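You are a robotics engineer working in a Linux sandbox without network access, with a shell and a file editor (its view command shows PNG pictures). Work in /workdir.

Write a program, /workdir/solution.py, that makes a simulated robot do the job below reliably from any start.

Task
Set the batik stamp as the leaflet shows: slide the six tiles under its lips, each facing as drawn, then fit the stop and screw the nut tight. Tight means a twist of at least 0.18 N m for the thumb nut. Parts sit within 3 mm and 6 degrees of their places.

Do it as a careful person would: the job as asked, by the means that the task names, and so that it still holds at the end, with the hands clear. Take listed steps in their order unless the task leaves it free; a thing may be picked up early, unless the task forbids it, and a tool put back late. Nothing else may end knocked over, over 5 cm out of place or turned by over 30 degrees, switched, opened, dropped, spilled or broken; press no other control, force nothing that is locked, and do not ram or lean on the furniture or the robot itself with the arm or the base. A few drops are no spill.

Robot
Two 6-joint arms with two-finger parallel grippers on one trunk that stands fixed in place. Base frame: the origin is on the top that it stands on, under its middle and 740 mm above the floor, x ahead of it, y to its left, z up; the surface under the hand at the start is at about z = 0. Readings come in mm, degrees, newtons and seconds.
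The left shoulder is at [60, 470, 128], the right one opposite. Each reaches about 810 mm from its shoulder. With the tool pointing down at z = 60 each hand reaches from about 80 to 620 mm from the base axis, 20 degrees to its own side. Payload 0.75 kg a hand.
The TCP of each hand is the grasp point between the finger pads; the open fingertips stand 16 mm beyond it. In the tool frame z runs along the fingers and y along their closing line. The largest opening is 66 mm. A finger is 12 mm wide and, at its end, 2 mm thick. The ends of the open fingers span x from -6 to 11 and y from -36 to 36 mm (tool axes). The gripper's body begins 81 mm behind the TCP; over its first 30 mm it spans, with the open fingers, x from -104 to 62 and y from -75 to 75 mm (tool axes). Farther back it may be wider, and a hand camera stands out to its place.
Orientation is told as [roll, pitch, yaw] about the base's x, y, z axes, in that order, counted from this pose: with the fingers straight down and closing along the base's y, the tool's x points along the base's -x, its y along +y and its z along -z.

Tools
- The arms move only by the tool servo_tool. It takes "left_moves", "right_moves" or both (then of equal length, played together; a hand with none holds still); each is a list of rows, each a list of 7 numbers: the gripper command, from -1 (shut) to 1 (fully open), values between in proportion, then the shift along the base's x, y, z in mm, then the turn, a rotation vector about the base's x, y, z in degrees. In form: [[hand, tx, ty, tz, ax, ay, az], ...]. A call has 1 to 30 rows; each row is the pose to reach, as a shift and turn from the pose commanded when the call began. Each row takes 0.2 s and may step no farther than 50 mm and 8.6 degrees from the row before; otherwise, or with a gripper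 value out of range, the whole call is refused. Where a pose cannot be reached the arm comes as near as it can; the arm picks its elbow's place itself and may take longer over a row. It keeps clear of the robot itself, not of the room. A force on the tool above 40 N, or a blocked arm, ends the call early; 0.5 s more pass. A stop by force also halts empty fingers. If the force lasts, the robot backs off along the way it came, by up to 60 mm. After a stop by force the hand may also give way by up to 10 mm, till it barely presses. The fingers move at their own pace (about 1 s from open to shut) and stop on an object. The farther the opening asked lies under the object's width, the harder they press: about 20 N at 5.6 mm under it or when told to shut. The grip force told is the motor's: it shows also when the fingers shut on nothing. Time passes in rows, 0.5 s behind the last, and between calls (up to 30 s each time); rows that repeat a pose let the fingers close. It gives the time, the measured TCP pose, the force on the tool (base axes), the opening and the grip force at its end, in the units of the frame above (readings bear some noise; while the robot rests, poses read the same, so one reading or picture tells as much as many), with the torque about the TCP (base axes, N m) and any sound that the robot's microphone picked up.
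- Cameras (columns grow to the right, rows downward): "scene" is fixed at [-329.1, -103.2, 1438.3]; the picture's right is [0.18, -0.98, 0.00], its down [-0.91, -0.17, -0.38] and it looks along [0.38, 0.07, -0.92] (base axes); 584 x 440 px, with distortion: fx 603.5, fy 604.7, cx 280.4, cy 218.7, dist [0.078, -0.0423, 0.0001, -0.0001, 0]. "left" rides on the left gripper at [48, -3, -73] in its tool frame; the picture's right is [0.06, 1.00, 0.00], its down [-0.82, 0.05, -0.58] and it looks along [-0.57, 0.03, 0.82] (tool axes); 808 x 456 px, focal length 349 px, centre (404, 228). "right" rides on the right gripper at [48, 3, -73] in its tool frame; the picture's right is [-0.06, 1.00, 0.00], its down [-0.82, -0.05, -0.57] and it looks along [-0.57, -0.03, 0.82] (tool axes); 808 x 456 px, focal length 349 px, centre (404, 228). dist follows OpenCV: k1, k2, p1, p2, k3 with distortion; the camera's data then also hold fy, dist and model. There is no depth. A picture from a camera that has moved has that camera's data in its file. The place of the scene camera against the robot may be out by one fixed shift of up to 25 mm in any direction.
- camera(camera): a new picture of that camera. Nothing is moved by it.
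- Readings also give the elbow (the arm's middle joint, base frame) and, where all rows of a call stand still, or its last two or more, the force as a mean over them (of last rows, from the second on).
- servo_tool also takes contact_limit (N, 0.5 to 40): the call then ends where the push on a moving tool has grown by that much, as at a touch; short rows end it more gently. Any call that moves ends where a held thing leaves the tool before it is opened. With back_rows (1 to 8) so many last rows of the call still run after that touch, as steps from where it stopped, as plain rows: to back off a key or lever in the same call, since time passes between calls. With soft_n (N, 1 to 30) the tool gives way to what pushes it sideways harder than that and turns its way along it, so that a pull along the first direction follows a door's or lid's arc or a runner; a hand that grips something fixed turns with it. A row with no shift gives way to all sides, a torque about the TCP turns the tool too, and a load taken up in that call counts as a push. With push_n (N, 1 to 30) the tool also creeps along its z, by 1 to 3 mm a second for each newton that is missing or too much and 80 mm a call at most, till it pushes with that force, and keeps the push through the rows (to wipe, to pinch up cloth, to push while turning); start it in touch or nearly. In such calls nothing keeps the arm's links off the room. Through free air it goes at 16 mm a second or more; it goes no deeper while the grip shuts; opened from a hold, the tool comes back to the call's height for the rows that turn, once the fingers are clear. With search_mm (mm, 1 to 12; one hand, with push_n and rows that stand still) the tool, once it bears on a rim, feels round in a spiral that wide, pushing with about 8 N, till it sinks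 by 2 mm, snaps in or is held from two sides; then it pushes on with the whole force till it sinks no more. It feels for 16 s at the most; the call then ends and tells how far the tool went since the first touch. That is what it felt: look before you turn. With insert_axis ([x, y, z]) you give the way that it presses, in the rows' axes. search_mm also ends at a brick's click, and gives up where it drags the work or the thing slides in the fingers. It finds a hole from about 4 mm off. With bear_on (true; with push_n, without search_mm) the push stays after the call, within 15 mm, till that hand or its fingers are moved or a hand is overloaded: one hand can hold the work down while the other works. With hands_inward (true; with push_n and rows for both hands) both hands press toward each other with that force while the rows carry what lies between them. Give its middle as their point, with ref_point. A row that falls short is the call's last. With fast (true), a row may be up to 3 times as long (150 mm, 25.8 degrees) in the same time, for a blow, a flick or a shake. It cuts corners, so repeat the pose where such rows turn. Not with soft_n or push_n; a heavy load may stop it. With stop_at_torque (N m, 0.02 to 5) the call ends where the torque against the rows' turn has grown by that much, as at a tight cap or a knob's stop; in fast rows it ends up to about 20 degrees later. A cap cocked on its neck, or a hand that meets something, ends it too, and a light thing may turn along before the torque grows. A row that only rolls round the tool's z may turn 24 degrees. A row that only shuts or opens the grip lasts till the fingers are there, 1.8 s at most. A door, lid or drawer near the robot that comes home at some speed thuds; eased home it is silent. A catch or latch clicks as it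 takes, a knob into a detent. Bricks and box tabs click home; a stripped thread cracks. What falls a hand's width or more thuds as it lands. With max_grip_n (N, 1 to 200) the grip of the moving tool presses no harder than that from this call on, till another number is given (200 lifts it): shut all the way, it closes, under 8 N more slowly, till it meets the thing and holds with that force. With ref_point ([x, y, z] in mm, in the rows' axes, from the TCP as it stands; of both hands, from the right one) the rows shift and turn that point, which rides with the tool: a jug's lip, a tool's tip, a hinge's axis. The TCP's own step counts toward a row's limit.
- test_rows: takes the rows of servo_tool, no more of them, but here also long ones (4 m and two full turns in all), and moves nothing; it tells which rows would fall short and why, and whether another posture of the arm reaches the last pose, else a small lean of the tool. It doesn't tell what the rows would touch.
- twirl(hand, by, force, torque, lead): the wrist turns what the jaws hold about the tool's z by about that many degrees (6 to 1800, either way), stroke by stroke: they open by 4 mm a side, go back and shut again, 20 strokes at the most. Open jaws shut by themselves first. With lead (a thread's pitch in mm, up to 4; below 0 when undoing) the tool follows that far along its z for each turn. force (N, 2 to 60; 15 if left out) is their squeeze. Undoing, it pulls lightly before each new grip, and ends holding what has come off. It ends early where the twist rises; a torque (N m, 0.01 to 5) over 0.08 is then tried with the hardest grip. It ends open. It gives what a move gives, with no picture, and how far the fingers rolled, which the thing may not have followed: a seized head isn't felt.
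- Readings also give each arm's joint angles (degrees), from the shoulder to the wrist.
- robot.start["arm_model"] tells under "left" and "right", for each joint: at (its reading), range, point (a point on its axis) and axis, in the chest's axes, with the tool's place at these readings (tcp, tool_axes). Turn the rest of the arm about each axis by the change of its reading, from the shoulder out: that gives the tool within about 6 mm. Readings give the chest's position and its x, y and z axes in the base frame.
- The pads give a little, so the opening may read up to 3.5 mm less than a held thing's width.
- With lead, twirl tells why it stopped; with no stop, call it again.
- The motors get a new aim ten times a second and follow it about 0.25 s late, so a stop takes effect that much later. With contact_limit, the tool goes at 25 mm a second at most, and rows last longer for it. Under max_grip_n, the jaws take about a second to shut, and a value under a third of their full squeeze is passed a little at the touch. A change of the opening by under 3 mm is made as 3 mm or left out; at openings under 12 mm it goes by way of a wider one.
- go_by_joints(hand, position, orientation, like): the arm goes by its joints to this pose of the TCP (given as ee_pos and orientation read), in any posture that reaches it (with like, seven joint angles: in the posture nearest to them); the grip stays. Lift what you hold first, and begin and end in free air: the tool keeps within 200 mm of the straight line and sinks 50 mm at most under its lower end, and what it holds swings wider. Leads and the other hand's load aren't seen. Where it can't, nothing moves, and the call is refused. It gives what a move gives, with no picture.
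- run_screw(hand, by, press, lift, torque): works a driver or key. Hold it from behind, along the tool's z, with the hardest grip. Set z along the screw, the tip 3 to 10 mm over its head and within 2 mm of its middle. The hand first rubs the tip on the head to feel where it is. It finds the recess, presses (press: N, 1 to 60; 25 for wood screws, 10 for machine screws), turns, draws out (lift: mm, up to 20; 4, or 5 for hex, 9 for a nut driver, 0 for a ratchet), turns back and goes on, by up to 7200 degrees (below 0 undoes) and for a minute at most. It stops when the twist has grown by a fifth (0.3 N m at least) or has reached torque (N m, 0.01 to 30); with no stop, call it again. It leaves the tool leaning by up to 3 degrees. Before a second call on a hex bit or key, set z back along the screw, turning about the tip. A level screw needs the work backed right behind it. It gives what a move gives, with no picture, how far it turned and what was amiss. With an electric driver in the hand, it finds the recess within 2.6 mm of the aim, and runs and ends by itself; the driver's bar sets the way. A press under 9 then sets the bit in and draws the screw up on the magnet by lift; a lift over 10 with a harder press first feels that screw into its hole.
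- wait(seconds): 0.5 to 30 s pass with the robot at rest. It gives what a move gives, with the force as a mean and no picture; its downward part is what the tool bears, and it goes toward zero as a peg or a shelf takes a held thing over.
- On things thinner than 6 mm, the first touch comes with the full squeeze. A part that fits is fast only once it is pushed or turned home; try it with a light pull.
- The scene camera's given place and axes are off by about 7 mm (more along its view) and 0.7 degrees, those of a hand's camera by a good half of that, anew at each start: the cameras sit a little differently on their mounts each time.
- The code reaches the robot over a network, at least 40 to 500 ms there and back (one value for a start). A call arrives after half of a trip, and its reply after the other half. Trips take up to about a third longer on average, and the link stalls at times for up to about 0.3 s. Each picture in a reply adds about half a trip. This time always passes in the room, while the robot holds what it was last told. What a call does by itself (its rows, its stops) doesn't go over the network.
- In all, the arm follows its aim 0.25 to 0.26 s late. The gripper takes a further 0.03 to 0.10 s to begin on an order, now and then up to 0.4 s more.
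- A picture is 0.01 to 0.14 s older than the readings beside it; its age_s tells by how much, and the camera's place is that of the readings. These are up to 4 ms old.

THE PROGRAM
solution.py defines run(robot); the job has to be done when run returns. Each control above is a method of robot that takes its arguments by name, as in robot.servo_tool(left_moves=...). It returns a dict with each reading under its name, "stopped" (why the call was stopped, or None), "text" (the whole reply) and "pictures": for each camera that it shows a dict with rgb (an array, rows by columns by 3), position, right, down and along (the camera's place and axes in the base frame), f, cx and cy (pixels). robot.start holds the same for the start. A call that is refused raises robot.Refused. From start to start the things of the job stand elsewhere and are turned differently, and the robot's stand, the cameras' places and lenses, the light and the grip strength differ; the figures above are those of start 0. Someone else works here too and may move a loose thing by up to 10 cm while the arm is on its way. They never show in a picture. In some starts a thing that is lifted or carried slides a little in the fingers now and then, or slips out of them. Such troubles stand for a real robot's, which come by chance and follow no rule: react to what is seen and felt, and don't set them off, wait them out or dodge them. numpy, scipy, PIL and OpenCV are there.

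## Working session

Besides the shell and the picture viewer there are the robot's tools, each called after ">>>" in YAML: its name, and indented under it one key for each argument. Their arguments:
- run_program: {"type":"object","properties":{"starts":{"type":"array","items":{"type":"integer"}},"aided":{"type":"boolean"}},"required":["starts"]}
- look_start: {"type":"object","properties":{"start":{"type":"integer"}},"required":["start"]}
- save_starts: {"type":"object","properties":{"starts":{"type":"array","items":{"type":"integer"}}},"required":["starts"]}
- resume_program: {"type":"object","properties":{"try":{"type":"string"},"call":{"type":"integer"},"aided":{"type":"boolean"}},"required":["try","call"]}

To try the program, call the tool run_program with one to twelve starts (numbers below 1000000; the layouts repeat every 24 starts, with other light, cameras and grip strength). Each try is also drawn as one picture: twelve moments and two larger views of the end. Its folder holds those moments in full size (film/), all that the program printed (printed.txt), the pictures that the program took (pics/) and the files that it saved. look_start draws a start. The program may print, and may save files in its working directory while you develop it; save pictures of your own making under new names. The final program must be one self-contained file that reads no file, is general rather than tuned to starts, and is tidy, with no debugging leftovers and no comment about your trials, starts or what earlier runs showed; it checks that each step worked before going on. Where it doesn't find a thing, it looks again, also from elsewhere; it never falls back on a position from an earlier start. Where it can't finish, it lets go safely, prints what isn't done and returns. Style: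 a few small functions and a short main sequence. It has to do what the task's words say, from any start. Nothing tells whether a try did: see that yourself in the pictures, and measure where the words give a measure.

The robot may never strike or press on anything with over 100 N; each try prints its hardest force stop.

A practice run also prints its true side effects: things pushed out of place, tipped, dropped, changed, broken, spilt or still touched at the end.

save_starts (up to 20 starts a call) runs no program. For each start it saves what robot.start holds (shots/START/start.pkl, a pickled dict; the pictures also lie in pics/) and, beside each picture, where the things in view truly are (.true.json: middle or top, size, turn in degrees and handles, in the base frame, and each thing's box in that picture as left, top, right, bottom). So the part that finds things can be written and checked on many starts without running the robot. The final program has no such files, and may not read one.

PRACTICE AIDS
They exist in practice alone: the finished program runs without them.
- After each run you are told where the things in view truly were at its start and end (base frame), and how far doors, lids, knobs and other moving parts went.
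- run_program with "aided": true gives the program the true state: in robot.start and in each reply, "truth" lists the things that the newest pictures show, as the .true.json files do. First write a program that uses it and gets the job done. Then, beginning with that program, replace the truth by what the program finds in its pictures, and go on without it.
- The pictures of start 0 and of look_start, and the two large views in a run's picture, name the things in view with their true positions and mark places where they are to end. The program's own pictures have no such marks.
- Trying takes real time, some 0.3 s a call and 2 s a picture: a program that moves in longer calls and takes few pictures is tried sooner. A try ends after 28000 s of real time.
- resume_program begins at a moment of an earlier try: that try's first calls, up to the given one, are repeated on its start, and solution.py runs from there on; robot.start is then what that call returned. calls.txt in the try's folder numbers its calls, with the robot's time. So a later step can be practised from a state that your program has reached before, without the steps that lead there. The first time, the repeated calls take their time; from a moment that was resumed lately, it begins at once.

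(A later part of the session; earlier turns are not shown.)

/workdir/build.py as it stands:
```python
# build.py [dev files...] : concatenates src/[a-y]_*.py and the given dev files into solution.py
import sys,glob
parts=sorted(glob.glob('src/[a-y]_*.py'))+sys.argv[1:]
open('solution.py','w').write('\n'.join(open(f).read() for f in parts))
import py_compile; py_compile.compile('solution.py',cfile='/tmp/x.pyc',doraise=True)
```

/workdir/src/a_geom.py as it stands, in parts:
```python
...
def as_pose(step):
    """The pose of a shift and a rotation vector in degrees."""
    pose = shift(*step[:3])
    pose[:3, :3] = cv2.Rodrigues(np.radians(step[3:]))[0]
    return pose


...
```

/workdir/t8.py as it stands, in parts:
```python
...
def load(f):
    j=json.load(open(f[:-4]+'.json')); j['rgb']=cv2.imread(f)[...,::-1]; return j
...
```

```bash
cd /workdir; cat src/b_shapes.py src/c_view.py
```

```text
# ---------------------------------------------------------------- models of the things

UP = np.array([0.0, 0.0, 1.0])
# Weights of red, green and blue that are larger on the thing than next to it.
BRASS, COPPER, STEEL, RED, BLACK = (0, 1, -1), (1, 0, -1), (-1, 0, 1), (1, -1, 0), (-0.33, -0.33, -0.33)


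class Shape:
    """Samples along edges, and solid boxes (pose, half sizes) that may hide them.

    A sample shows where its own face looks at the camera and the other doesn't.
    """

    def __init__(self, rows, solids=()):
        self.points, self.along, self.own, self.other, self.colour = np.array(rows, float).swapaxes(0, 1)
        self.solids, self.brass = solids, (self.colour == BRASS).all(1)
        self.black = (self.colour == BLACK).all(1).any()

    def moved(self, pose):
        ways = (way @ pose[:3, :3].T for way in (self.along, self.own, self.other))
        rows = np.stack([apply(pose, self.points), *ways, self.colour], 1)
        return Shape(rows, [(pose @ at, half) for at, half in self.solids])


def edge(a, b, colour, own=UP, other=None, pitch=1.5):
    """The samples from a to b, with the own face on their left."""
    a, b = np.array(a, float), np.array(b, float)
    length = norm(b - a)
    count = max(1, int(length / pitch))
    other = -np.asarray(own) if other is None else other
    return [(a + (b - a) * (i + 1) / (count + 1), (b - a) / length, own, other, colour) for i in range(count)]


def twin_edges(a, b, *how):
    """An edge and its mirror image across y = 0."""
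    return edge(a, b, *how) + edge(np.multiply(b, (1, -1, 1)), np.multiply(a, (1, -1, 1)), *how)


def ring(corners, z, colour, pitch=1.5):
    """The rim of a level face whose corners run anticlockwise."""
    return [row for a, b in zip(corners, np.roll(corners, -1, 0))
            for row in edge((*a, z), (*b, z), colour, pitch=pitch)]


def prism(corners, low, high, colour, pitch=1.5):
    """The silhouette of an upright convex prism."""
    rows, after = [], np.roll(corners, -1, 0)
    faces = [np.r_[b[1] - a[1], a[0] - b[0], 0] for a, b in zip(corners, after)]
    for i, (a, b) in enumerate(zip(corners, after)):
        for start, end, own, other in (((*a, high), (*b, high), UP, faces[i]),
                                       ((*a, low), (*b, low), faces[i], -UP),
                                       ((*a, high), (*a, low), faces[i], faces[i - 1])):
            rows += edge(start, end, colour, own, other, pitch) + edge(end, start, colour, other, own, pitch)
    return rows


def oblong(x, y, cut=0.0):
    corners = [(x, y - cut), (x - cut, y), (cut - x, y), (-x, y - cut)] if cut else [(x, y), (-x, y)]
    return corners + [(-a, -b) for a, b in corners]


def oval(x, a, b, yaw=0, count=14):
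    angles = np.linspace(0, 2 * np.pi, count, endpoint=False)
    a, b = np.array([a, b]) / np.cos(np.pi / count)
    return apply(turn("z", yaw), np.c_[x + a * np.cos(angles), b * np.sin(angles), 0 * angles])[:, :2]


def stamp_shape(start):
    """The brass end wall, rails and lips and the stud, from a place along the stamp on."""
    rows = ring([(END_WALL, -26), (END_WALL, 26), (-125, 26), (-125, -26)], 75, BRASS, 2)
    rows += prism(oval(STUD, 3, 3, count=16), FLOOR, STUD_TOP - 1.5, STEEL)
    rail = [(68, 21.1, RAIL_TOP), (125, 21.1, RAIL_TOP), (125, 26, RAIL_TOP), (68, 26, RAIL_TOP)]
    lip = [(-114, 15.4, 73.2), (60.1, 15.4, 73.2), (64.1, 16.6, 73.2), (64.1, 21, 73.2)]
    for a, b in (*zip(rail, rail[1:]), *zip(lip, lip[1:]), ((63, 26, 73.2), (-114, 26, 73.2))):
        rows += twin_edges(a, b, BRASS, UP, -UP, 0.7 if norm(np.subtract(a, b)) < 9 else 2)
    return Shape([row for row in rows if row[0][0] > start])


def finger_shape():
    """The ends of the fully open fingers, in the tool's frame."""
    lines = [((-1.6, 33, TIP), (-6.9, 33.5, -10)), ((8.4, 33, TIP), (-1.6, 33, TIP)), ((11.1, 43.7, 0), (8.4, 34, TIP))]
    return Shape([row for a, b in lines for row in twin_edges(a, b, BLACK, -UP)])


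def tile_shape(paint, rims):
    """A painted block on a brass foot, with a raised copper design."""
    design = [row for rim in rims for row in ring(np.array(rim), 29, COPPER, 1.0)]
    rows = prism(oblong(15, 20, 2), 0, 3.5, COPPER, 2.5) + prism(oblong(14.65, 14.65), 3.5, 25.5, paint) + design
    foot = [(shift(z=1.75), half) for half in ((14.95, 17.9, 1.7), (12.9, 19.95, 1.7))]
    return Shape(rows, [*foot, (shift(z=14.5), (14.5, 14.5, 10.8))])


def nut_shape():
    """A twelve-pointed star of two hexagons over a hidden collar, with a dark hole."""
    star = [row for yaw in (0, 30) for row in prism(oval(0, 11.26, 11.26, yaw, 6), 3, 13, BLACK, 1.2)]
    hole = ring(oval(0, 3.18, 3.18, count=20)[::-1], 13, np.negative(BLACK))
    return Shape([row for row in star if norm(row[0][:2]) > 11.7 and not row[1][2]] + hole)


@dataclass(frozen=True, eq=False)
class Kind:
    """A kind of part: how it looks, how it is gripped and how it can lie."""
    name: str
    shape: Shape
    colour: tuple                   # hue, its range, least saturation, greatest value; none for black
    alike: int = 360                # the turn after which it is the same again
    half: tuple = (15, 20, 14.5)    # half sizes
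    width: float = 30               # between the fingers
    grip_at: float = 12             # height of the fingertips over its foot
    falls: tuple = ((90, 0, 15), (90, 180, 15), (103, 90, 17), (103, 270, 17), (180, 90, 14.5))

    def span(self, grasp):
        """Its width between the fingers of a tool at this pose in its frame."""
        return 2 * self.half[0] if abs(grasp[0, 1]) > 0.7 else self.width

    def fallen(self):
        """Its shapes when it has fallen over toward x, each from a lean, a spin and its middle's height."""
        return [self.shape.moved(shift(z=z) @ turn("y", lean) @ flat(0, 0, spin, -self.half[2]))
                for lean, spin, z in self.falls]


FISH_RIM = [*np.roll(oval(3.5, 9.5, 6.8, count=20), 9, 0)[:-1], (-13, 8), (-10.5, 0), (-13, -8)]
SHOOT_RIMS = [[(0, 13.3), (-12.2, -12), (12.2, -12)], [(0, 1.8), (4.3, -7), (-4.3, -7)]]
PETALS = [oval(8.3, 4.7, 3.1, yaw, 10) for yaw in range(0, 360, 60)]
STOP_RIMS = prism(oblong(28.7, 19.7, 2), 0, 10, RED) + ring(oval(HOLE, 3.5, 3.5, count=20)[::-1], 10, RED)
SHOOT = Kind("shoot tile", tile_shape((-1, 1, 0), SHOOT_RIMS), (130, 45, 0.2, 170))
FLOWER = Kind("flower tile", tile_shape((0, -1, 1), PETALS), (275, 28, 0.25, 170), 180)
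FISH = Kind("fish tile", tile_shape((-1, 0, 1), [FISH_RIM]), (225, 18, 0.35, 140))
STOP = Kind("stop", Shape(STOP_RIMS), (0, 10, 0.55, 400), 360, (29, 20, 5), 40, 4, ())
NUT = Kind("nut", nut_shape(), (), 30, (13, 13, 6.5), 26, 3, ((90, 0, 12.5),))
TILES, FOOT_COLOUR = (FLOWER, SHOOT, FISH), (45, 9, 0.5, 400)
KINDS = (NUT, *TILES, STOP)
STAMP, MOUTH, FINGERS = stamp_shape(-130), stamp_shape(-20), finger_shape()
# The leaflet's design from the closed end on: each tile with its turn against the stamp, whose
# x runs toward the stud. A fish looks along its own x, a shoot points along its own y.
DESIGN = [(SHOOT, 0), (FLOWER, 0), (FISH, 0), (FISH, 180), (FLOWER, 0), (SHOOT, 180)]
LEAFLET_FACE, LEAFLET_BACK = shift(y=-96) @ turn("x", 62.5), shift(y=96) @ turn("x", 102)


def stamp_probes():
    """Points (x, y, z, weight) on the stamp's orange top and around it."""
    along = [(x, y, 70, 1 if abs(y) < 20 else -1) for x in range(-120, 121, 20) for y in (-38, -18, 0, 18, 38)]
    return np.array(along + [(x, y, 70, -2) for x in (-135, 135) for y in (-18, 0, 18)], float)


def leaflet_probes():
    """Points (x, y, z, weight) on the leaflet's three rows of pictures and on the paper between."""
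    spans = [(220, -195, -120), (220, -60, 200), (133, -195, 75), (133, 110, 165),
             (50, -195, -145), (50, -60, 35), (50, 65, 195)]
    rows = [(u, v, 0, 1) for v, a, b in spans for u in np.linspace(a, b, (b - a) // 18 + 1)]
    rows += [(u, v, 0, -0.65) for v in (12, 92, 168, 252) for u in range(-190, 200, 20)]
    rows = np.array(rows + [(u, v, 0, -2) for u, v in ((-118, 50), (50, 50), (195, 133), (-100, 220))])
    return np.c_[apply(LEAFLET_FACE, rows[:, :3]), rows[:, 3]]


@functools.cache
def hand_points(gap):
    """Points on the fingers, the gripper's body and the camera, in the tool's frame."""
    levels = np.array([(16, -2, 9, 2), (0, -7, 12, 11), (-40, -22, 28, 25), (-80, -30, 30, 25)], float)
    points = []
    for z in (16, 8, 0, -10, -20, -30, -42, -55, -68):
        back, front, thick = (np.interp(-z, -levels[:, 0], column) for column in levels.T[1:])
        points += [(x, s * (gap / 2 + y), z) for x in np.linspace(back, front, 3) for y in (0, thick) for s in (-1, 1)]
    points += itertools.product((-30, 0, 30), np.linspace(-75, 75, 7), (-81, -105))
    points += itertools.product((40, 62), (-12, 12), (-65, -95))
    points += itertools.product((-115, -88, -60), (-25, 0, 25), (-95, -135))
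    points += itertools.product((-30, 30), (-30, 30), (-130, -160, -190))
    return np.array(points, float)

# ---------------------------------------------------------------- pictures

@dataclass
class Fit:
    """A thing's pose in the camera, how well its outline matched and the pose's information matrix."""
    pose: np.ndarray
    matched: int
    share: float
    info: np.ndarray

    @property
    def score(self):
        return self.matched * self.share**3


class View:
    """A picture, balanced so that the grey of the table is 150, with its camera's model."""

    def __init__(self, picture):
        rgb = picture["rgb"].astype(np.float32)
        some = rgb[::5, ::5].reshape(-1, 3)
        top = some.max(1)
        pale = some[(top > 70) & (top < 253) & (some.min(1) > 0.7 * top)]
        grey = np.median(pale, 0) if len(pale) > 50 else np.full(3, 150.0)
        self.rgb = cv2.GaussianBlur(rgb * (150 / grey).astype(np.float32), (0, 0), 0.7)
        self.hue, self.sat, self.value = cv2.split(cv2.cvtColor(self.rgb, cv2.COLOR_RGB2HSV))
        black = ((self.value < 92) & ((self.sat - 0.12) * self.value < 4)).astype(np.uint8)
        self.black = cv2.morphologyEx(black, cv2.MORPH_OPEN, np.ones((5, 5), np.uint8))
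        self.covered = cv2.dilate(self.black, np.ones((7, 7), np.uint8))
        self.lively = cv2.merge([np.minimum(self.value * (1 + 1.5 * self.sat), 135)] * 3)
        self.focal = np.array([picture["f"], picture.get("fy", picture["f"])])
        self.centre = np.array([picture["cx"], picture["cy"]]) - 0.5
        self.k1, self.k2 = picture.get("dist", (0, 0))[:2]
        self.pose = shift(*picture["position"])
        axes = np.array([picture["right"], picture["down"], picture["along"]]).T
        self.pose[:3, :3] = Rotation.from_matrix(axes).as_matrix()

    def bulge(self, rays):
        square = np.minimum((rays**2).sum(-1, keepdims=True), 1.0)
        return 1 + self.k1 * square + self.k2 * square**2

    def pixels(self, points):
        """Where points, given in the camera's frame, are in the picture."""
        rays = points[..., :2] / np.maximum(points[..., 2:], 1.0)
        return rays * self.bulge(rays) * self.focal + self.centre

    def where(self, points):
        """Where points, given in the base frame, are in the picture."""
        return self.pixels(apply(inv(self.pose), points))

    def on_level(self, pixels, z):
        """The points at height z that these pixels show."""
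        rays = (np.asarray(pixels, float) - self.centre) / self.focal
        rays = rays / self.bulge(rays / self.bulge(rays))
        rays = np.concatenate([rays, np.ones_like(rays[..., :1])], -1) @ self.pose[:3, :3].T
        return self.pose[:3, 3] + rays * (z - self.pose[2, 3]) / np.minimum(rays[..., 2:], -1e-3)

    def lookup(self, image, pixels, outside=0):
        column, row = np.moveaxis(np.rint(pixels).astype(int), -1, 0)
        height, width = image.shape[:2]
        inside = (column > 2) & (column < width - 3) & (row > 2) & (row < height - 3)
        return np.where(inside, image[row * inside, column * inside], outside)

    def in_sight(self, shape, pose, blockers):
        """The samples of a shape's outline that the camera can see at this pose."""
        eye, points = inv(pose)[:3, 3], apply(pose, shape.points)
        seen = (((eye - shape.points) * shape.own).sum(1) > 0) & (((eye - shape.points) * shape.other).sum(1) < 0)
        seen &= ~hidden(eye, shape.points, shape.solids)
        cover = self.covered * (not shape.black)
        seen &= (points[:, 2] > 20) & (self.lookup(cover, self.pixels(points), 1) == 0)
        return np.flatnonzero(seen & ~hidden(np.zeros(3), points, blockers))

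    def edges(self, shape, chosen, pose, reach):
        """For each chosen sample the best edge within reach pixels: its place, normal and validity."""
        here = self.pixels(apply(pose, shape.points[chosen]))
        along = self.pixels(apply(pose, shape.points[chosen] + 0.1 * shape.along[chosen])) - here
        along /= norm(along, axis=1, keepdims=True) + 1e-9
        out = np.c_[-along[:, 1], along[:, 0]]
        steps = np.arange(-reach - 1, reach + 1.01, 0.5)
        grid = here[:, None] + steps[None, :, None] * out[:, None]
        image = self.lively if shape.black else self.rgb
        colours = sum(cv2.remap(image, (grid + k * along[:, None]).astype(np.float32), None,
                                cv2.INTER_LINEAR, borderMode=cv2.BORDER_REPLICATE) for k in (-1, 0, 1))
        profile = (colours * shape.colour[chosen, None]).sum(2) / 3
        drop, steps = profile[:, :-2] - profile[:, 2:], steps[1:-1]
        peaks = (drop[:, 1:-1] >= drop[:, :-2]) & (drop[:, 1:-1] > drop[:, 2:])
        peaks &= ~shape.brass[chosen, None] | (3 * profile > 0.25 * colours[..., 0])[:, :-4]
        score = drop[:, 1:-1] * peaks * np.exp(-0.5 * (steps[1:-1] / reach) ** 2)
        best = score.argmax(1) + 1
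        a, b, c = (drop[np.arange(len(best)), best + k] for k in (-1, 0, 1))
        found = here + out * (steps[best] + 0.25 * (a - c) / np.minimum(a - 2 * b + c, -1e-6))[:, None]
        return found, out, score.max(1) > 3.5

    def fit(self, shape, pose, guess, spread, reaches, blockers):
        """Fits a shape's outline from a pose on. The guess is good to spread (mm and degrees, own axes)."""
        prior = np.diag(1 / np.square(np.asarray(spread, float)))
        for reach in reaches:
            chosen = self.in_sight(shape, pose, blockers)
            if len(chosen) < 8:
                return Fit(guess, 0, 0.0, np.zeros((6, 6)))
            found, out, valid = self.edges(shape, chosen, pose, reach)
            points, found, out = shape.points[chosen][valid], found[valid], out[valid]
            for _ in range(3):
                seen = apply(pose, points)
                miss = ((found - self.pixels(seen)) * out).sum(1)
                depth = np.maximum(seen[:, 2:], 1.0)
                pull = np.c_[out, -(out * seen[:, :2]).sum(1)[:, None] / depth] * self.focal[0] / depth
                pull = pull @ pose[:3, :3]
                slope = np.c_[pull, np.radians(np.cross(points, pull))]
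                weight = (2.0 / reach / (1 + (4 * miss / reach) ** 2)) ** 2
                info = slope.T @ (slope * weight[:, None])
                step = slope.T @ (weight * miss) - prior @ as_step(inv(guess) @ pose)
                pose = pose @ as_pose(np.linalg.solve(info + prior, step))
        matched = int((abs(miss) < 0.9).sum())
        return Fit(pose, matched, matched / len(chosen), info)

    def best_fit(self, shape, guesses, spread, reaches=(16, 10, 6, 4, 3, 2, 2), blockers=(), anchored=False):
        """The best fit from several guesses. Anchored, what the picture leaves open stays as in the first."""
        fits = [self.fit(shape, pose, guesses[0] if anchored else pose, spread, reaches, blockers) for pose in guesses]
        return max(fits, key=lambda fit: fit.score)

    def locate(self, probes, mask, cell=5, rim=50):
        """The standing pose at which weighted probes best cover a mask, and how well they do."""
        grid = np.moveaxis(np.mgrid[-550:900:cell, -700:700:cell], 0, -1)
        mask = cv2.GaussianBlur(mask.astype(np.float32), (0, 0), 1.0)
        maps = {z: self.lookup(mask, self.where(np.dstack([grid, np.full(grid.shape[:2], z)])))
                for z in set(probes[:, 2])}
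        found = []
        for yaw in range(0, 360, 2):
            cells = np.rint(apply(turn("z", yaw), probes[:, :3])[:, :2] / cell).astype(int)
            score = sum(weight * maps[z][rim + i:i - rim, rim + j:j - rim]
                        for (i, j), (z, weight) in zip(cells, probes[:, 2:].tolist()))
            i, j = np.unravel_index(score.argmax(), score.shape)
            found.append((flat(*grid[rim + i, rim + j], yaw), score[i, j] / np.maximum(probes[:, 3], 0).sum()))
        return max(found, key=lambda pair: pair[1])

    def orange(self):
        r, g, b = np.moveaxis(self.rgb, -1, 0)
        return (b < 0.55 * r) & (g > 0.38 * r) & (g < 0.9 * r) & (r > 50)

    def printed(self):
        return (self.sat > 0.22) & (self.black == 0)

    def stark(self, outline):
        """Whether a dark patch is a round thing and no shadow."""
        centre, sides, _ = cv2.minAreaRect(outline)
        inner, outer = (np.median(self.lookup(self.value, centre + k * (outline[:, 0] - centre))) for k in (0.6, 1.5))
        return inner < 0.62 * outer and cv2.contourArea(outline) > 0.65 * np.prod(sides)

    def patches(self, hue, hue_range, least, brightest):
        near = abs((self.hue - hue + 180) % 360 - 180) < hue_range
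        mask = (near & (self.sat > least) & (self.value < brightest) & (self.black == 0)).astype(np.uint8)
        return cv2.morphologyEx(mask, cv2.MORPH_CLOSE, np.ones((5, 5), np.uint8))

    def blobs(self, kind, level=0.0, upended=False):
        """Where at this level there are patches of a kind's colour and size, and how vague each is."""
        mask = self.patches(*kind.colour) if kind.colour else self.black
        if upended and kind in TILES:
            mask = mask | cv2.morphologyEx(self.patches(*FOOT_COLOUR), cv2.MORPH_OPEN, np.ones((15, 15), np.uint8))
        for outline in cv2.findContours(mask, cv2.RETR_EXTERNAL, cv2.CHAIN_APPROX_NONE)[0]:
            centre, sides, _ = cv2.minAreaRect(outline)
            spot = self.on_level(centre, level + 1.2 * kind.half[2])
            depth = apply(inv(self.pose), spot)[2]
            sides = (np.array(sides) + 1) * depth / self.focal[0] / kind.width
            right_size = 0 < depth < 720 and sides.min() > 0.55 and 0.8 < sides.max() < 2.2
            if right_size and (kind.colour or self.stark(outline)):
                cut_off = kind.colour and self.lookup(self.covered, outline[:, 0], 1).mean() > 0.12
                yield spot, max(300, norm(spot - self.pose[:3, 3])) + 300 * bool(cut_off)


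def hidden(eye, points, boxes):
    """Which sight lines from the eye to the points pass through one of the boxes (pose, half sizes)."""
    blocked = np.zeros(len(points), bool)
    for pose, half in boxes:
        start = apply(inv(pose), eye)
        way = apply(inv(pose), points) - start
        way[abs(way) < 1e-6] = 1e-6
        a, b = (-np.asarray(half) - start) / way, (np.asarray(half) - start) / way
        enter, leave = np.minimum(a, b).max(-1), np.maximum(a, b).min(-1)
        blocked |= (enter < leave) & (enter < 1) & (leave > 0)
    return blocked
```

```bash
cd /workdir; cat dev/trace.py; cat resume.py; cat mont.py; cat lib.py; ls runs/034_start155/pics | grep png | tail -40 | tr '\n' ' '
```

```text
# ---- development hooks
import pickle as _pk, base64 as _b64
np.set_printoptions(precision=1,suppress=True,linewidth=200,floatmode='fixed')
_log=open('trace.txt','w'); _depth=[0]; _clock=[0.0]; _pics=[0]; _calls=[0]; _G=globals()
_RESUME=_G.get('_RESUME')
def _p(*a): print(f'{_calls[0]:3d} {_clock[0]:5.0f}',' '*_depth[0],*a,file=_log,flush=True)
def _f(x):
    if isinstance(x,np.ndarray): return str(as_step(x)) if x.shape==(4,4) else str(x)
    if isinstance(x,Arm): return x.side
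    if isinstance(x,Kind): return x.name
    if isinstance(x,Part): return f'<{x.kind.name} {x.pose[:3,3]} {yaw_of(x.pose):.0f}'+(f' lean{np.degrees(np.arccos(x.pose[2,2])):.0f}' if x.pose[2,2]<.999 else '')+('>' if x.upright else ' FALLEN>')
    if isinstance(x,Plan): return f'<{x.arm and x.arm.side} g{_f(x.grasp)} to {_f(x.goal)} {x.final} {x.effort:.0f}>'
    if isinstance(x,Fit): return f'<fit {x.matched} {x.share:.2f}>'
    if isinstance(x,(Bench,View)) or callable(x): return ''
    if isinstance(x,float): return f'{x:.1f}'
    return str(x)[:60]
def _wrap(owner,name,before=True,after=None):
    get=owner.get if isinstance(owner,dict) else lambda n: getattr(owner,n,None)
    fn=get(name)
    if fn is None: return
    @functools.wraps(fn)
    def w(*a,**k):
        if before: _p(name,*map(_f,a))
        _depth[0]+=1
        try: r=fn(*a,**k)
        except Exception as e:
            _depth[0]-=1
            if not getattr(e,'_told',0): _p(name,'RAISED',repr(e)); e._told=1
            raise
        _depth[0]-=1
        if after: _p('=',name,after(r,*a))
        return r
    if isinstance(owner,dict): owner[name]=w
    else: setattr(owner,name,w)
class _Proxy:
    def __init__(s,r): s.r=r; s.Refused=r.Refused; s.start=dict(r.start); _RESUME and s.start.update(pictures={h:r.camera(camera=h)['pictures'][h] for h in SHOULDER})
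    def __getattr__(s,n):
        def call(**k):
            _calls[0]+=1
            try: out=getattr(s.r,n)(**k)
            except Exception as e: _p('REFUSED',n,e); raise
            _clock[0]=out.get('clock',_clock[0])
            if n=='camera':
                _pics[0]+=1; pic=out['pictures'][k['camera']]
                cv2.imwrite(f'c{_calls[0]:03d}.png',pic['rgb'][...,::-1]); _shots[_calls[0]]={a:b for a,b in pic.items() if a!='rgb'}
                if 'truth' in out: _shots[_calls[0]]['truth']=out['truth']
                _pk.dump(_shots,open('shots.pkl','wb'))
            else:
                t=[l for l in out['text'].split('\n') if not l.split(':')[0].startswith(('left_','right_','chest','clock'))]
                if n not in('servo_tool','wait') or out['stopped'] or any('sound' in l or 'hear' in l for l in t): _p('TEXT',n,{a:b for a,b in k.items() if 'moves' not in a},' | '.join(t)[:700])
            return out
        return call
_shots={}
_best=View.best_fit; _fits=[]
def best_fit(self,shape,guesses,spread,*a,**k):
    f=_best(self,shape,guesses,spread,*a,**k); name=[n for n,s in [('stamp',STAMP),('mouth',MOUTH),('fingers',FINGERS)]+[(x.name,x.shape) for x in KINDS] if s is shape]
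    _p('fit',*name,_f(f),as_step(inv(guesses[0])@f.pose)); _fits.append((_calls[0],name[0] if name else '',f.pose,k.get('blockers',()),self.pose))
    _pk.dump(_fits,open('fits.pkl','wb')); return f
View.best_fit=best_fit
_move=Arm.move
def move(self,*stops,**k):
    d=stops[-1]-[self.q,*stops][-2]; _move(self,*stops,**k)
    with np.printoptions(precision=2): _p('move',len(stops),d,'short',stops[-1]-self.q,'play',self.play)
Arm.move=move
_F=lambda arm: f"F{np.array(arm.reply[arm.side+'_force'])} gap {arm.gap}"
_wrap(Arm,'settle',False,lambda r,s,g,*a:f'{r} {as_step(inv(g)@s.pose@(np.eye(4) if s.held is None else s.held))}')
_wrap(Arm,'set_gap',False,lambda r,s,*a:_F(s))
for _n in 'set_tile fit_stop screw_nut regrip put_down let_go sweep hover_over lower_into recover slide_in tighten look_for_dropped'.split(): _wrap(_G,_n)
_wrap(_G,'survey',True,lambda r,b:f'{b.state} leaflet {_f(b.leaflet)} '+' '.join(map(_f,b.parts)))
for _n in 'find plan_for pick_up measure'.split(): _wrap(_G,_n,False,lambda r,*a:_f(r))
_wrap(_G,'press_down',False,lambda r,arm,d:f'{d:.1f} {_F(arm)}')
_wrap(_G,'held_in',False,lambda r,s,arm:f'{r} {_F(arm)}')
_wrap(_G,'look_at_held',False,lambda r,arm:_f(turn("y",180)@arm.held))
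_wrap(_G,'stamp_in',False,lambda r,b,arm,v:f'held at {as_step(inv(r)@arm.pose@arm.held)}' if arm.kind else '')
_wrap(_G,'stroke',False,lambda r,b,arm:f'{r} q5 {arm.q[5]:.0f}')
_wrap(Arm,'roll',False,lambda r,arm,a:f'{r} to {a:.0f} at {arm.q[5]:.1f} twist {arm.twist:.2f} {_F(arm)} grip {arm.reply[arm.side+"_finger_force"]}')
_wrap(_G,'on_stud',False,lambda r,v,k,p:'None' if r is None else str(as_step(inv(p)@r)))
# checkpoints: the bench is saved before each step; a resumed run restores it and skips the steps before
_ki=lambda k: KINDS.index(k) if k else None
def _save(b,index):
    d={k:v for k,v in vars(b).items() if k not in('robot','arms','parts')}
    d['parts']=[(_ki(p.kind),p.pose,p.vague) for p in b.parts]
    arms=[{k:(_ki(v) if k=='kind' else v) for k,v in vars(a).items() if k not in('robot','offsets','reply')} for a in b.arms]
    _pk.dump((index,_calls[0],d,arms),open(f'ckpt{index}.pkl','wb'))
def _restore(b,r):
    index,calls,d,arms=r; b.state[:]=d.pop('state'); b.parts=[Part(KINDS[k],p,v) for k,p,v in d.pop('parts')]; vars(b).update(d); _calls[0]+=calls
    for a,s in zip(b.arms,arms): vars(a).update(s); a.kind=None if a.kind is None else KINDS[a.kind]
_stepno=[0]
def _step(name):
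    fn=_G[name]
    @functools.wraps(fn)
    def w(b,*a):
        index={'survey':0,'set_tile':1+(b.tiles_set if not _RESUME or _stepno[0]>=_RESUME[0] else _stepno[0]-1),'fit_stop':7,'screw_nut':8}[name]
        if _RESUME and _stepno[0]<_RESUME[0]:
            _stepno[0]+=1
            if _stepno[0]==_RESUME[0] and _RESUME[2]: _restore(b,_RESUME)
            elif index==0 and not _RESUME[2]: b.tiles_set=6; fn(b,*a)
            return
        if index not in _saved: _saved.add(index); _save(b,index); _p('CKPT',index)
        return fn(b,*a)
    _G[name]=w
_saved=set()
for _n in 'survey set_tile fit_stop screw_nut'.split(): _step(_n)
_run=run
def run(robot): _run(_Proxy(robot))
# resume.py RUN STEP [more dev files]: builds a dev solution that goes on at that checkpoint; prints the call to resume from
import sys,pickle,base64,subprocess
r=pickle.load(open(f'runs/{sys.argv[1]}/ckpt{sys.argv[2]}.pkl','rb'))
open('dev/_resume.py','w').write(f"import pickle,base64\n_RESUME=pickle.loads(base64.b64decode({base64.b64encode(pickle.dumps(r))!r}))\n")
subprocess.run(['python','build.py','dev/_resume.py',*sys.argv[3:],'dev/trace.py']); print('resume at call',r[1])
import pickle,cv2,numpy as np
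def load(i): return pickle.load(open(f'shots/{i}/start.pkl','rb'))
if __name__=='__main__':
  for k in range(4):
    ims=[load(i)['pictures']['scene']['rgb'][...,::-1].copy() for i in range(k*6,k*6+6)]
    for j,im in enumerate(ims): cv2.putText(im,str(k*6+j),(5,25),0,0.9,(0,0,255),2)
    cv2.imwrite(f'v/m{k}.png',np.vstack([np.hstack(ims[:3]),np.hstack(ims[3:])]))
  im=load(0)['pictures']['scene']['rgb'][...,::-1]
  cv2.imwrite('v/s0.png',cv2.resize(im[50:300,80:400],None,fx=5,fy=5,interpolation=cv2.INTER_CUBIC))
import glob,pickle,json
exec(''.join(open(f).read() for f in sorted(glob.glob('/workdir/src/[a-y]_*.py'))))
np.set_printoptions(precision=2,suppress=True,linewidth=200,sign=' ',floatmode='fixed')
def rd(r,h):
    T=shift(*r[h+'_ee_pos']); T[:3,:3]=Rotation.from_euler('xyz',r[h+'_orientation'],degrees=True).as_matrix(); return T@DOWN
def draw(v,shape,M,im=None,sc=1,col=(0,255,0),blockers=()):
    if im is None: im=cv2.resize(np.clip(v.rgb[...,::-1],0,255).astype('u1'),None,fx=sc,fy=sc,interpolation=cv2.INTER_CUBIC)
    for u in v.pixels(apply(M,shape.points[v.in_sight(shape,M,blockers)])): cv2.circle(im,tuple(np.rint((u+.5)*sc-.5).astype(int).tolist()),1 if sc>1 else 0,col,-1)
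    return im
def shot(run,n):
    p=dict(pickle.load(open(f'/workdir/runs/{run}/shots.pkl','rb'))[n]); p['rgb']=cv2.imread(f'/workdir/runs/{run}/c{n:03d}.png')[...,::-1]; return View(p)
def fits(run,n=None,name=None): return [f for f in pickle.load(open(f'/workdir/runs/{run}/fits.pkl','rb')) if n in(None,f[0]) and name in(None,f[1])]
class _R:
    def __init__(s): s.start=pickle.load(open('/workdir/shots/0/start.pkl','rb'))
def bench_at(run,k):
    f=f'/workdir/runs/{run}/ckpt{k}.pkl'
    index,calls,d,arms=pickle.load(open(f,'rb')); b=Bench(_R())
    b.state[:]=d.pop('state'); b.parts=[Part(KINDS[p[0]],*p[1:]) for p in d.pop('parts')]; vars(b).update(d)
    for a,s in zip(b.arms,arms): vars(a).update(s); a.kind=None if a.kind is None else KINDS[a.kind]
    return b
260_right.png 264_right.png 267_right.png 273_right.png 276_right.png 279_right.png 282_right.png 290_left.png 293_left.png 306_left.png 310_left.png 314_left.png 318_left.png 321_left.png 324_left.png 327_left.png 331_left.png 335_right.png 338_right.png 341_right.png 344_right.png 347_right.png 352_left.png 355_left.png 364_left.png 376_left.png 379_left.png 388_left.png 391_left.png 394_left.png 401_left.png 405_left.png 418_left.png 421_left.png 429_left.png 432_left.png 435_left.png 449_left.png 452_left.png 459_left.png 
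```

```bash
cd /workdir; python - <<'E'
import cv2,numpy as np,json,glob
d='runs/034_start155/pics/'
fs=sorted(glob.glob(d+'*_left.png'))[-24:]
ims=[]
for f in fs:
    im=cv2.imread(f); im=cv2.resize(im,(404,228))
    j=json.load(open(f[:-4]+'.json'))
    cv2.putText(im,f[len(d):-4]+' '+str(np.round(j['position']).astype(int).tolist()),(5,15),0,0.5,(0,255,255),1)
    ims.append(im)
rows=[np.hstack(ims[i:i+4]) for i in range(0,24,4)]
cv2.imwrite('v/m155.png',np.vstack(rows))
E
```

```text
(no output)
```

View /workdir/v/m155.png

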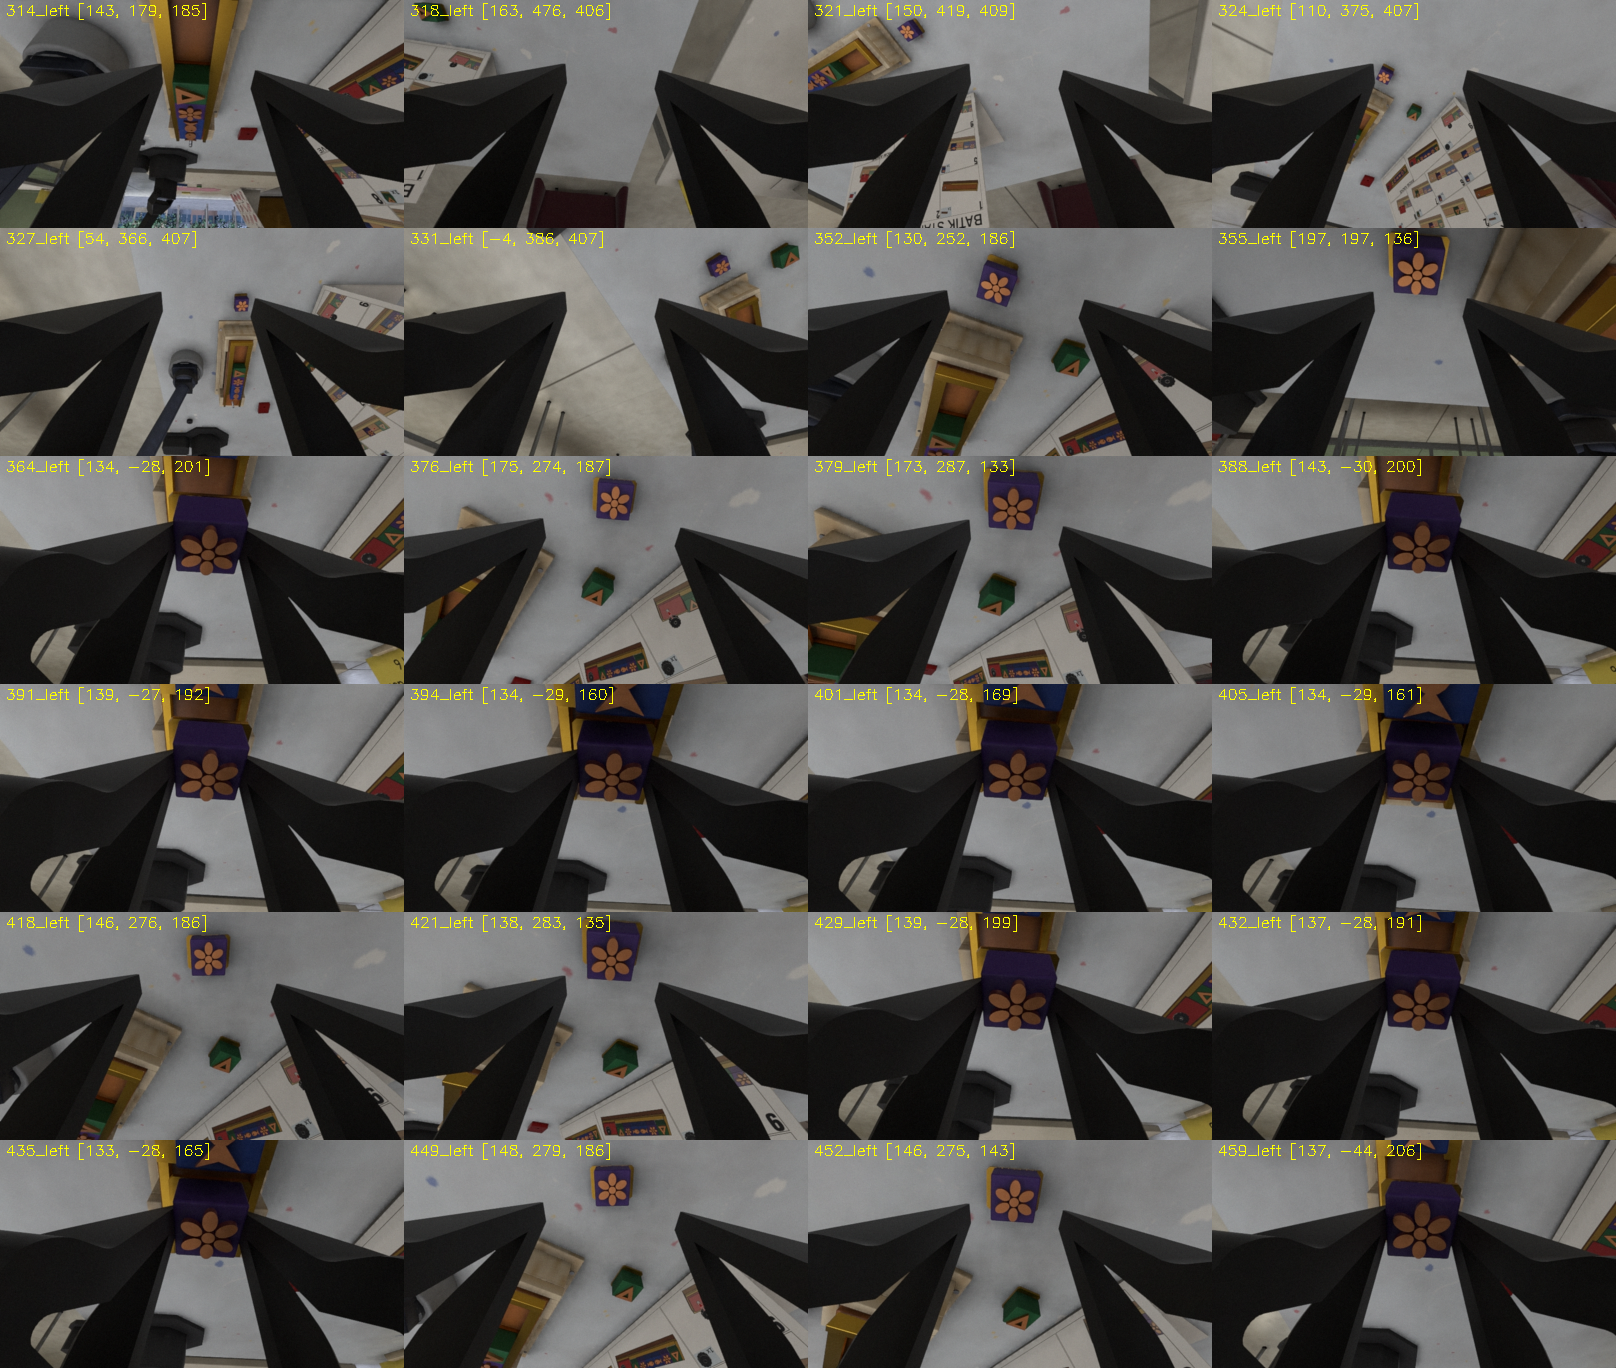

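```bash
cd /workdir; cat > t28.py <<'E'
from lib import *
import re,collections
rows=collections.defaultdict(list)
for run in sorted(glob.glob('runs/02[3-9]_start*')+glob.glob('runs/031_start*')):
    try: lines=open(run+'/trace.txt').read().split('\n')
    except: continue
    step=0;poor=None;last=None
    for l in lines:
        m=re.search(r'CKPT (\d)',l)
        if m: step=int(m[1])
        m=re.search(r'plan_for <(\w+) g\[(.*?)\] to \[(.*?)\] (\w+)',l)
        if m and m[4]=='True':
            g=as_pose(np.array(m[2].split(),float)); goal=as_pose(np.array(m[3].split(),float))
            poor=(goal@g)[0,0]<0.9
        m=re.search(r'fit mouth <fit (\d+) ([\d.]+)>',l)
        if m: last=(int(m[1]),float(m[2]))
        if '= stamp_in' in l or 'stamp_in RAISED' in l:
            rows[(step,poor,'held' in l or 'RAISED' in l)].append((*last,run))
for k in sorted(rows,key=str):
    a=np.array([r[:2] for r in rows[k]]); print(k,len(a),len({r[2] for r in rows[k]}),'matched',np.percentile(a[:,0],[0,5,50]),'share',np.percentile(a[:,1],[0,5,50]))
E
python t28.py; cat runs/034_start145/printed.txt; cat runs/034_start150/printed.txt; ls runs/034_start145/pics | grep png | tail -60 | tr '\n' ' '
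```

```text
(1, np.False_, True) 261 42 matched [  63.00   90.00  182.00] share [ 0.70  0.79  0.92]
(1, np.True_, True) 144 16 matched [ 55.00  63.15  78.50] share [ 0.58  0.69  0.93]
(2, np.False_, True) 328 54 matched [  52.00   70.00  132.00] share [ 0.71  0.82  0.92]
(2, np.True_, True) 29 4 matched [ 36.00  36.00  43.00] share [ 0.68  0.70  0.92]
(3, np.False_, True) 287 46 matched [  50.00   67.30  129.00] share [ 0.75  0.80  0.92]
(3, np.True_, True) 14 2 matched [ 33.00  33.65  58.00] share [ 0.77  0.80  0.90]
(4, np.False_, True) 203 35 matched [  52.00   66.10  123.00] share [ 0.76  0.83  0.91]
(4, np.True_, True) 93 13 matched [ 26.00  35.00  44.00] share [ 0.65  0.71  0.98]
(5, np.False_, True) 144 26 matched [  54.00   65.00  112.50] share [ 0.67  0.80  0.89]
(5, np.True_, True) 155 22 matched [ 21.00  34.00  47.00] share [ 0.64  0.69  0.94]
(6, np.False_, True) 267 45 matched [  49.00   69.30  124.00] share [ 0.68  0.80  0.91]
(7, np.False_, False) 94 45 matched [ 171.00  186.65  218.00] share [ 0.79  0.89  0.97]
(7, np.False_, True) 519 45 matched [ 41.00  59.90  87.00] share [ 0.77  0.86  0.94]
(8, np.False_, False) 101 45 matched [ 179.00  180.00  209.00] share [ 0.86  0.89  0.95]
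(8, np.False_, True) 304 45 matched [  85.00  100.00  118.00] share [ 0.77  0.85  0.94]
Trouble in set_tile: the right arm did not get there (stopped in row 6 (right hand): the held thing left the tool; the commanded pose is now the measured one)
Trouble in fit_stop: the stamp was not seen from close by
Trouble in set_tile: the shoot tile can't be grasped
250_right.png 254_right.png 257_right.png 260_right.png 265_left.png 270_right.png 280_right.png 283_right.png 286_right.png 290_right.png 294_right.png 297_right.png 304_left.png 308_left.png 324_left.png 329_right.png 337_right.png 340_right.png 343_right.png 348_right.png 351_right.png 354_right.png 362_left.png 365_left.png 385_right.png 390_right.png 401_right.png 405_right.png 409_right.png 412_right.png 415_right.png 418_right.png 424_right.png 427_right.png 430_right.png 441_right.png 457_right.png 460_right.png 463_right.png 472_right.png 476_right.png 484_right.png 487_right.png 490_right.png 497_right.png 500_right.png 504_right.png 507_right.png 515_right.png 519_right.png 524_right.png 527_right.png 537_right.png 548_right.png 558_right.png 567_right.png 577_right.png 587_right.png 597_right.png 609_right.png 
```

```bash
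cd /workdir; cat > mont2.py <<'E'
import cv2,numpy as np,json,glob,sys
d=f'runs/{sys.argv[1]}/pics/'; lo,hi=int(sys.argv[2]),int(sys.argv[3])
fs=[f for f in sorted(glob.glob(d+'*.png')) if lo<=int(f[len(d):].split('_')[0])<=hi][:24]
ims=[]
for f in fs:
    im=cv2.imread(f); im=cv2.resize(im,(404,228))
    j=json.load(open(f[:-4]+'.json'))
    cv2.putText(im,f[len(d):-4]+' '+str(np.round(j['position']).astype(int).tolist()),(5,15),0,0.5,(0,255,255),1)
    ims.append(im)
while len(ims)%4: ims.append(ims[0]*0)
cv2.imwrite('v/a.png',np.vstack([np.hstack(ims[i:i+4]) for i in range(0,len(ims),4)]))
E
python mont2.py 034_start145 385 510
```

```text
(no output)
```

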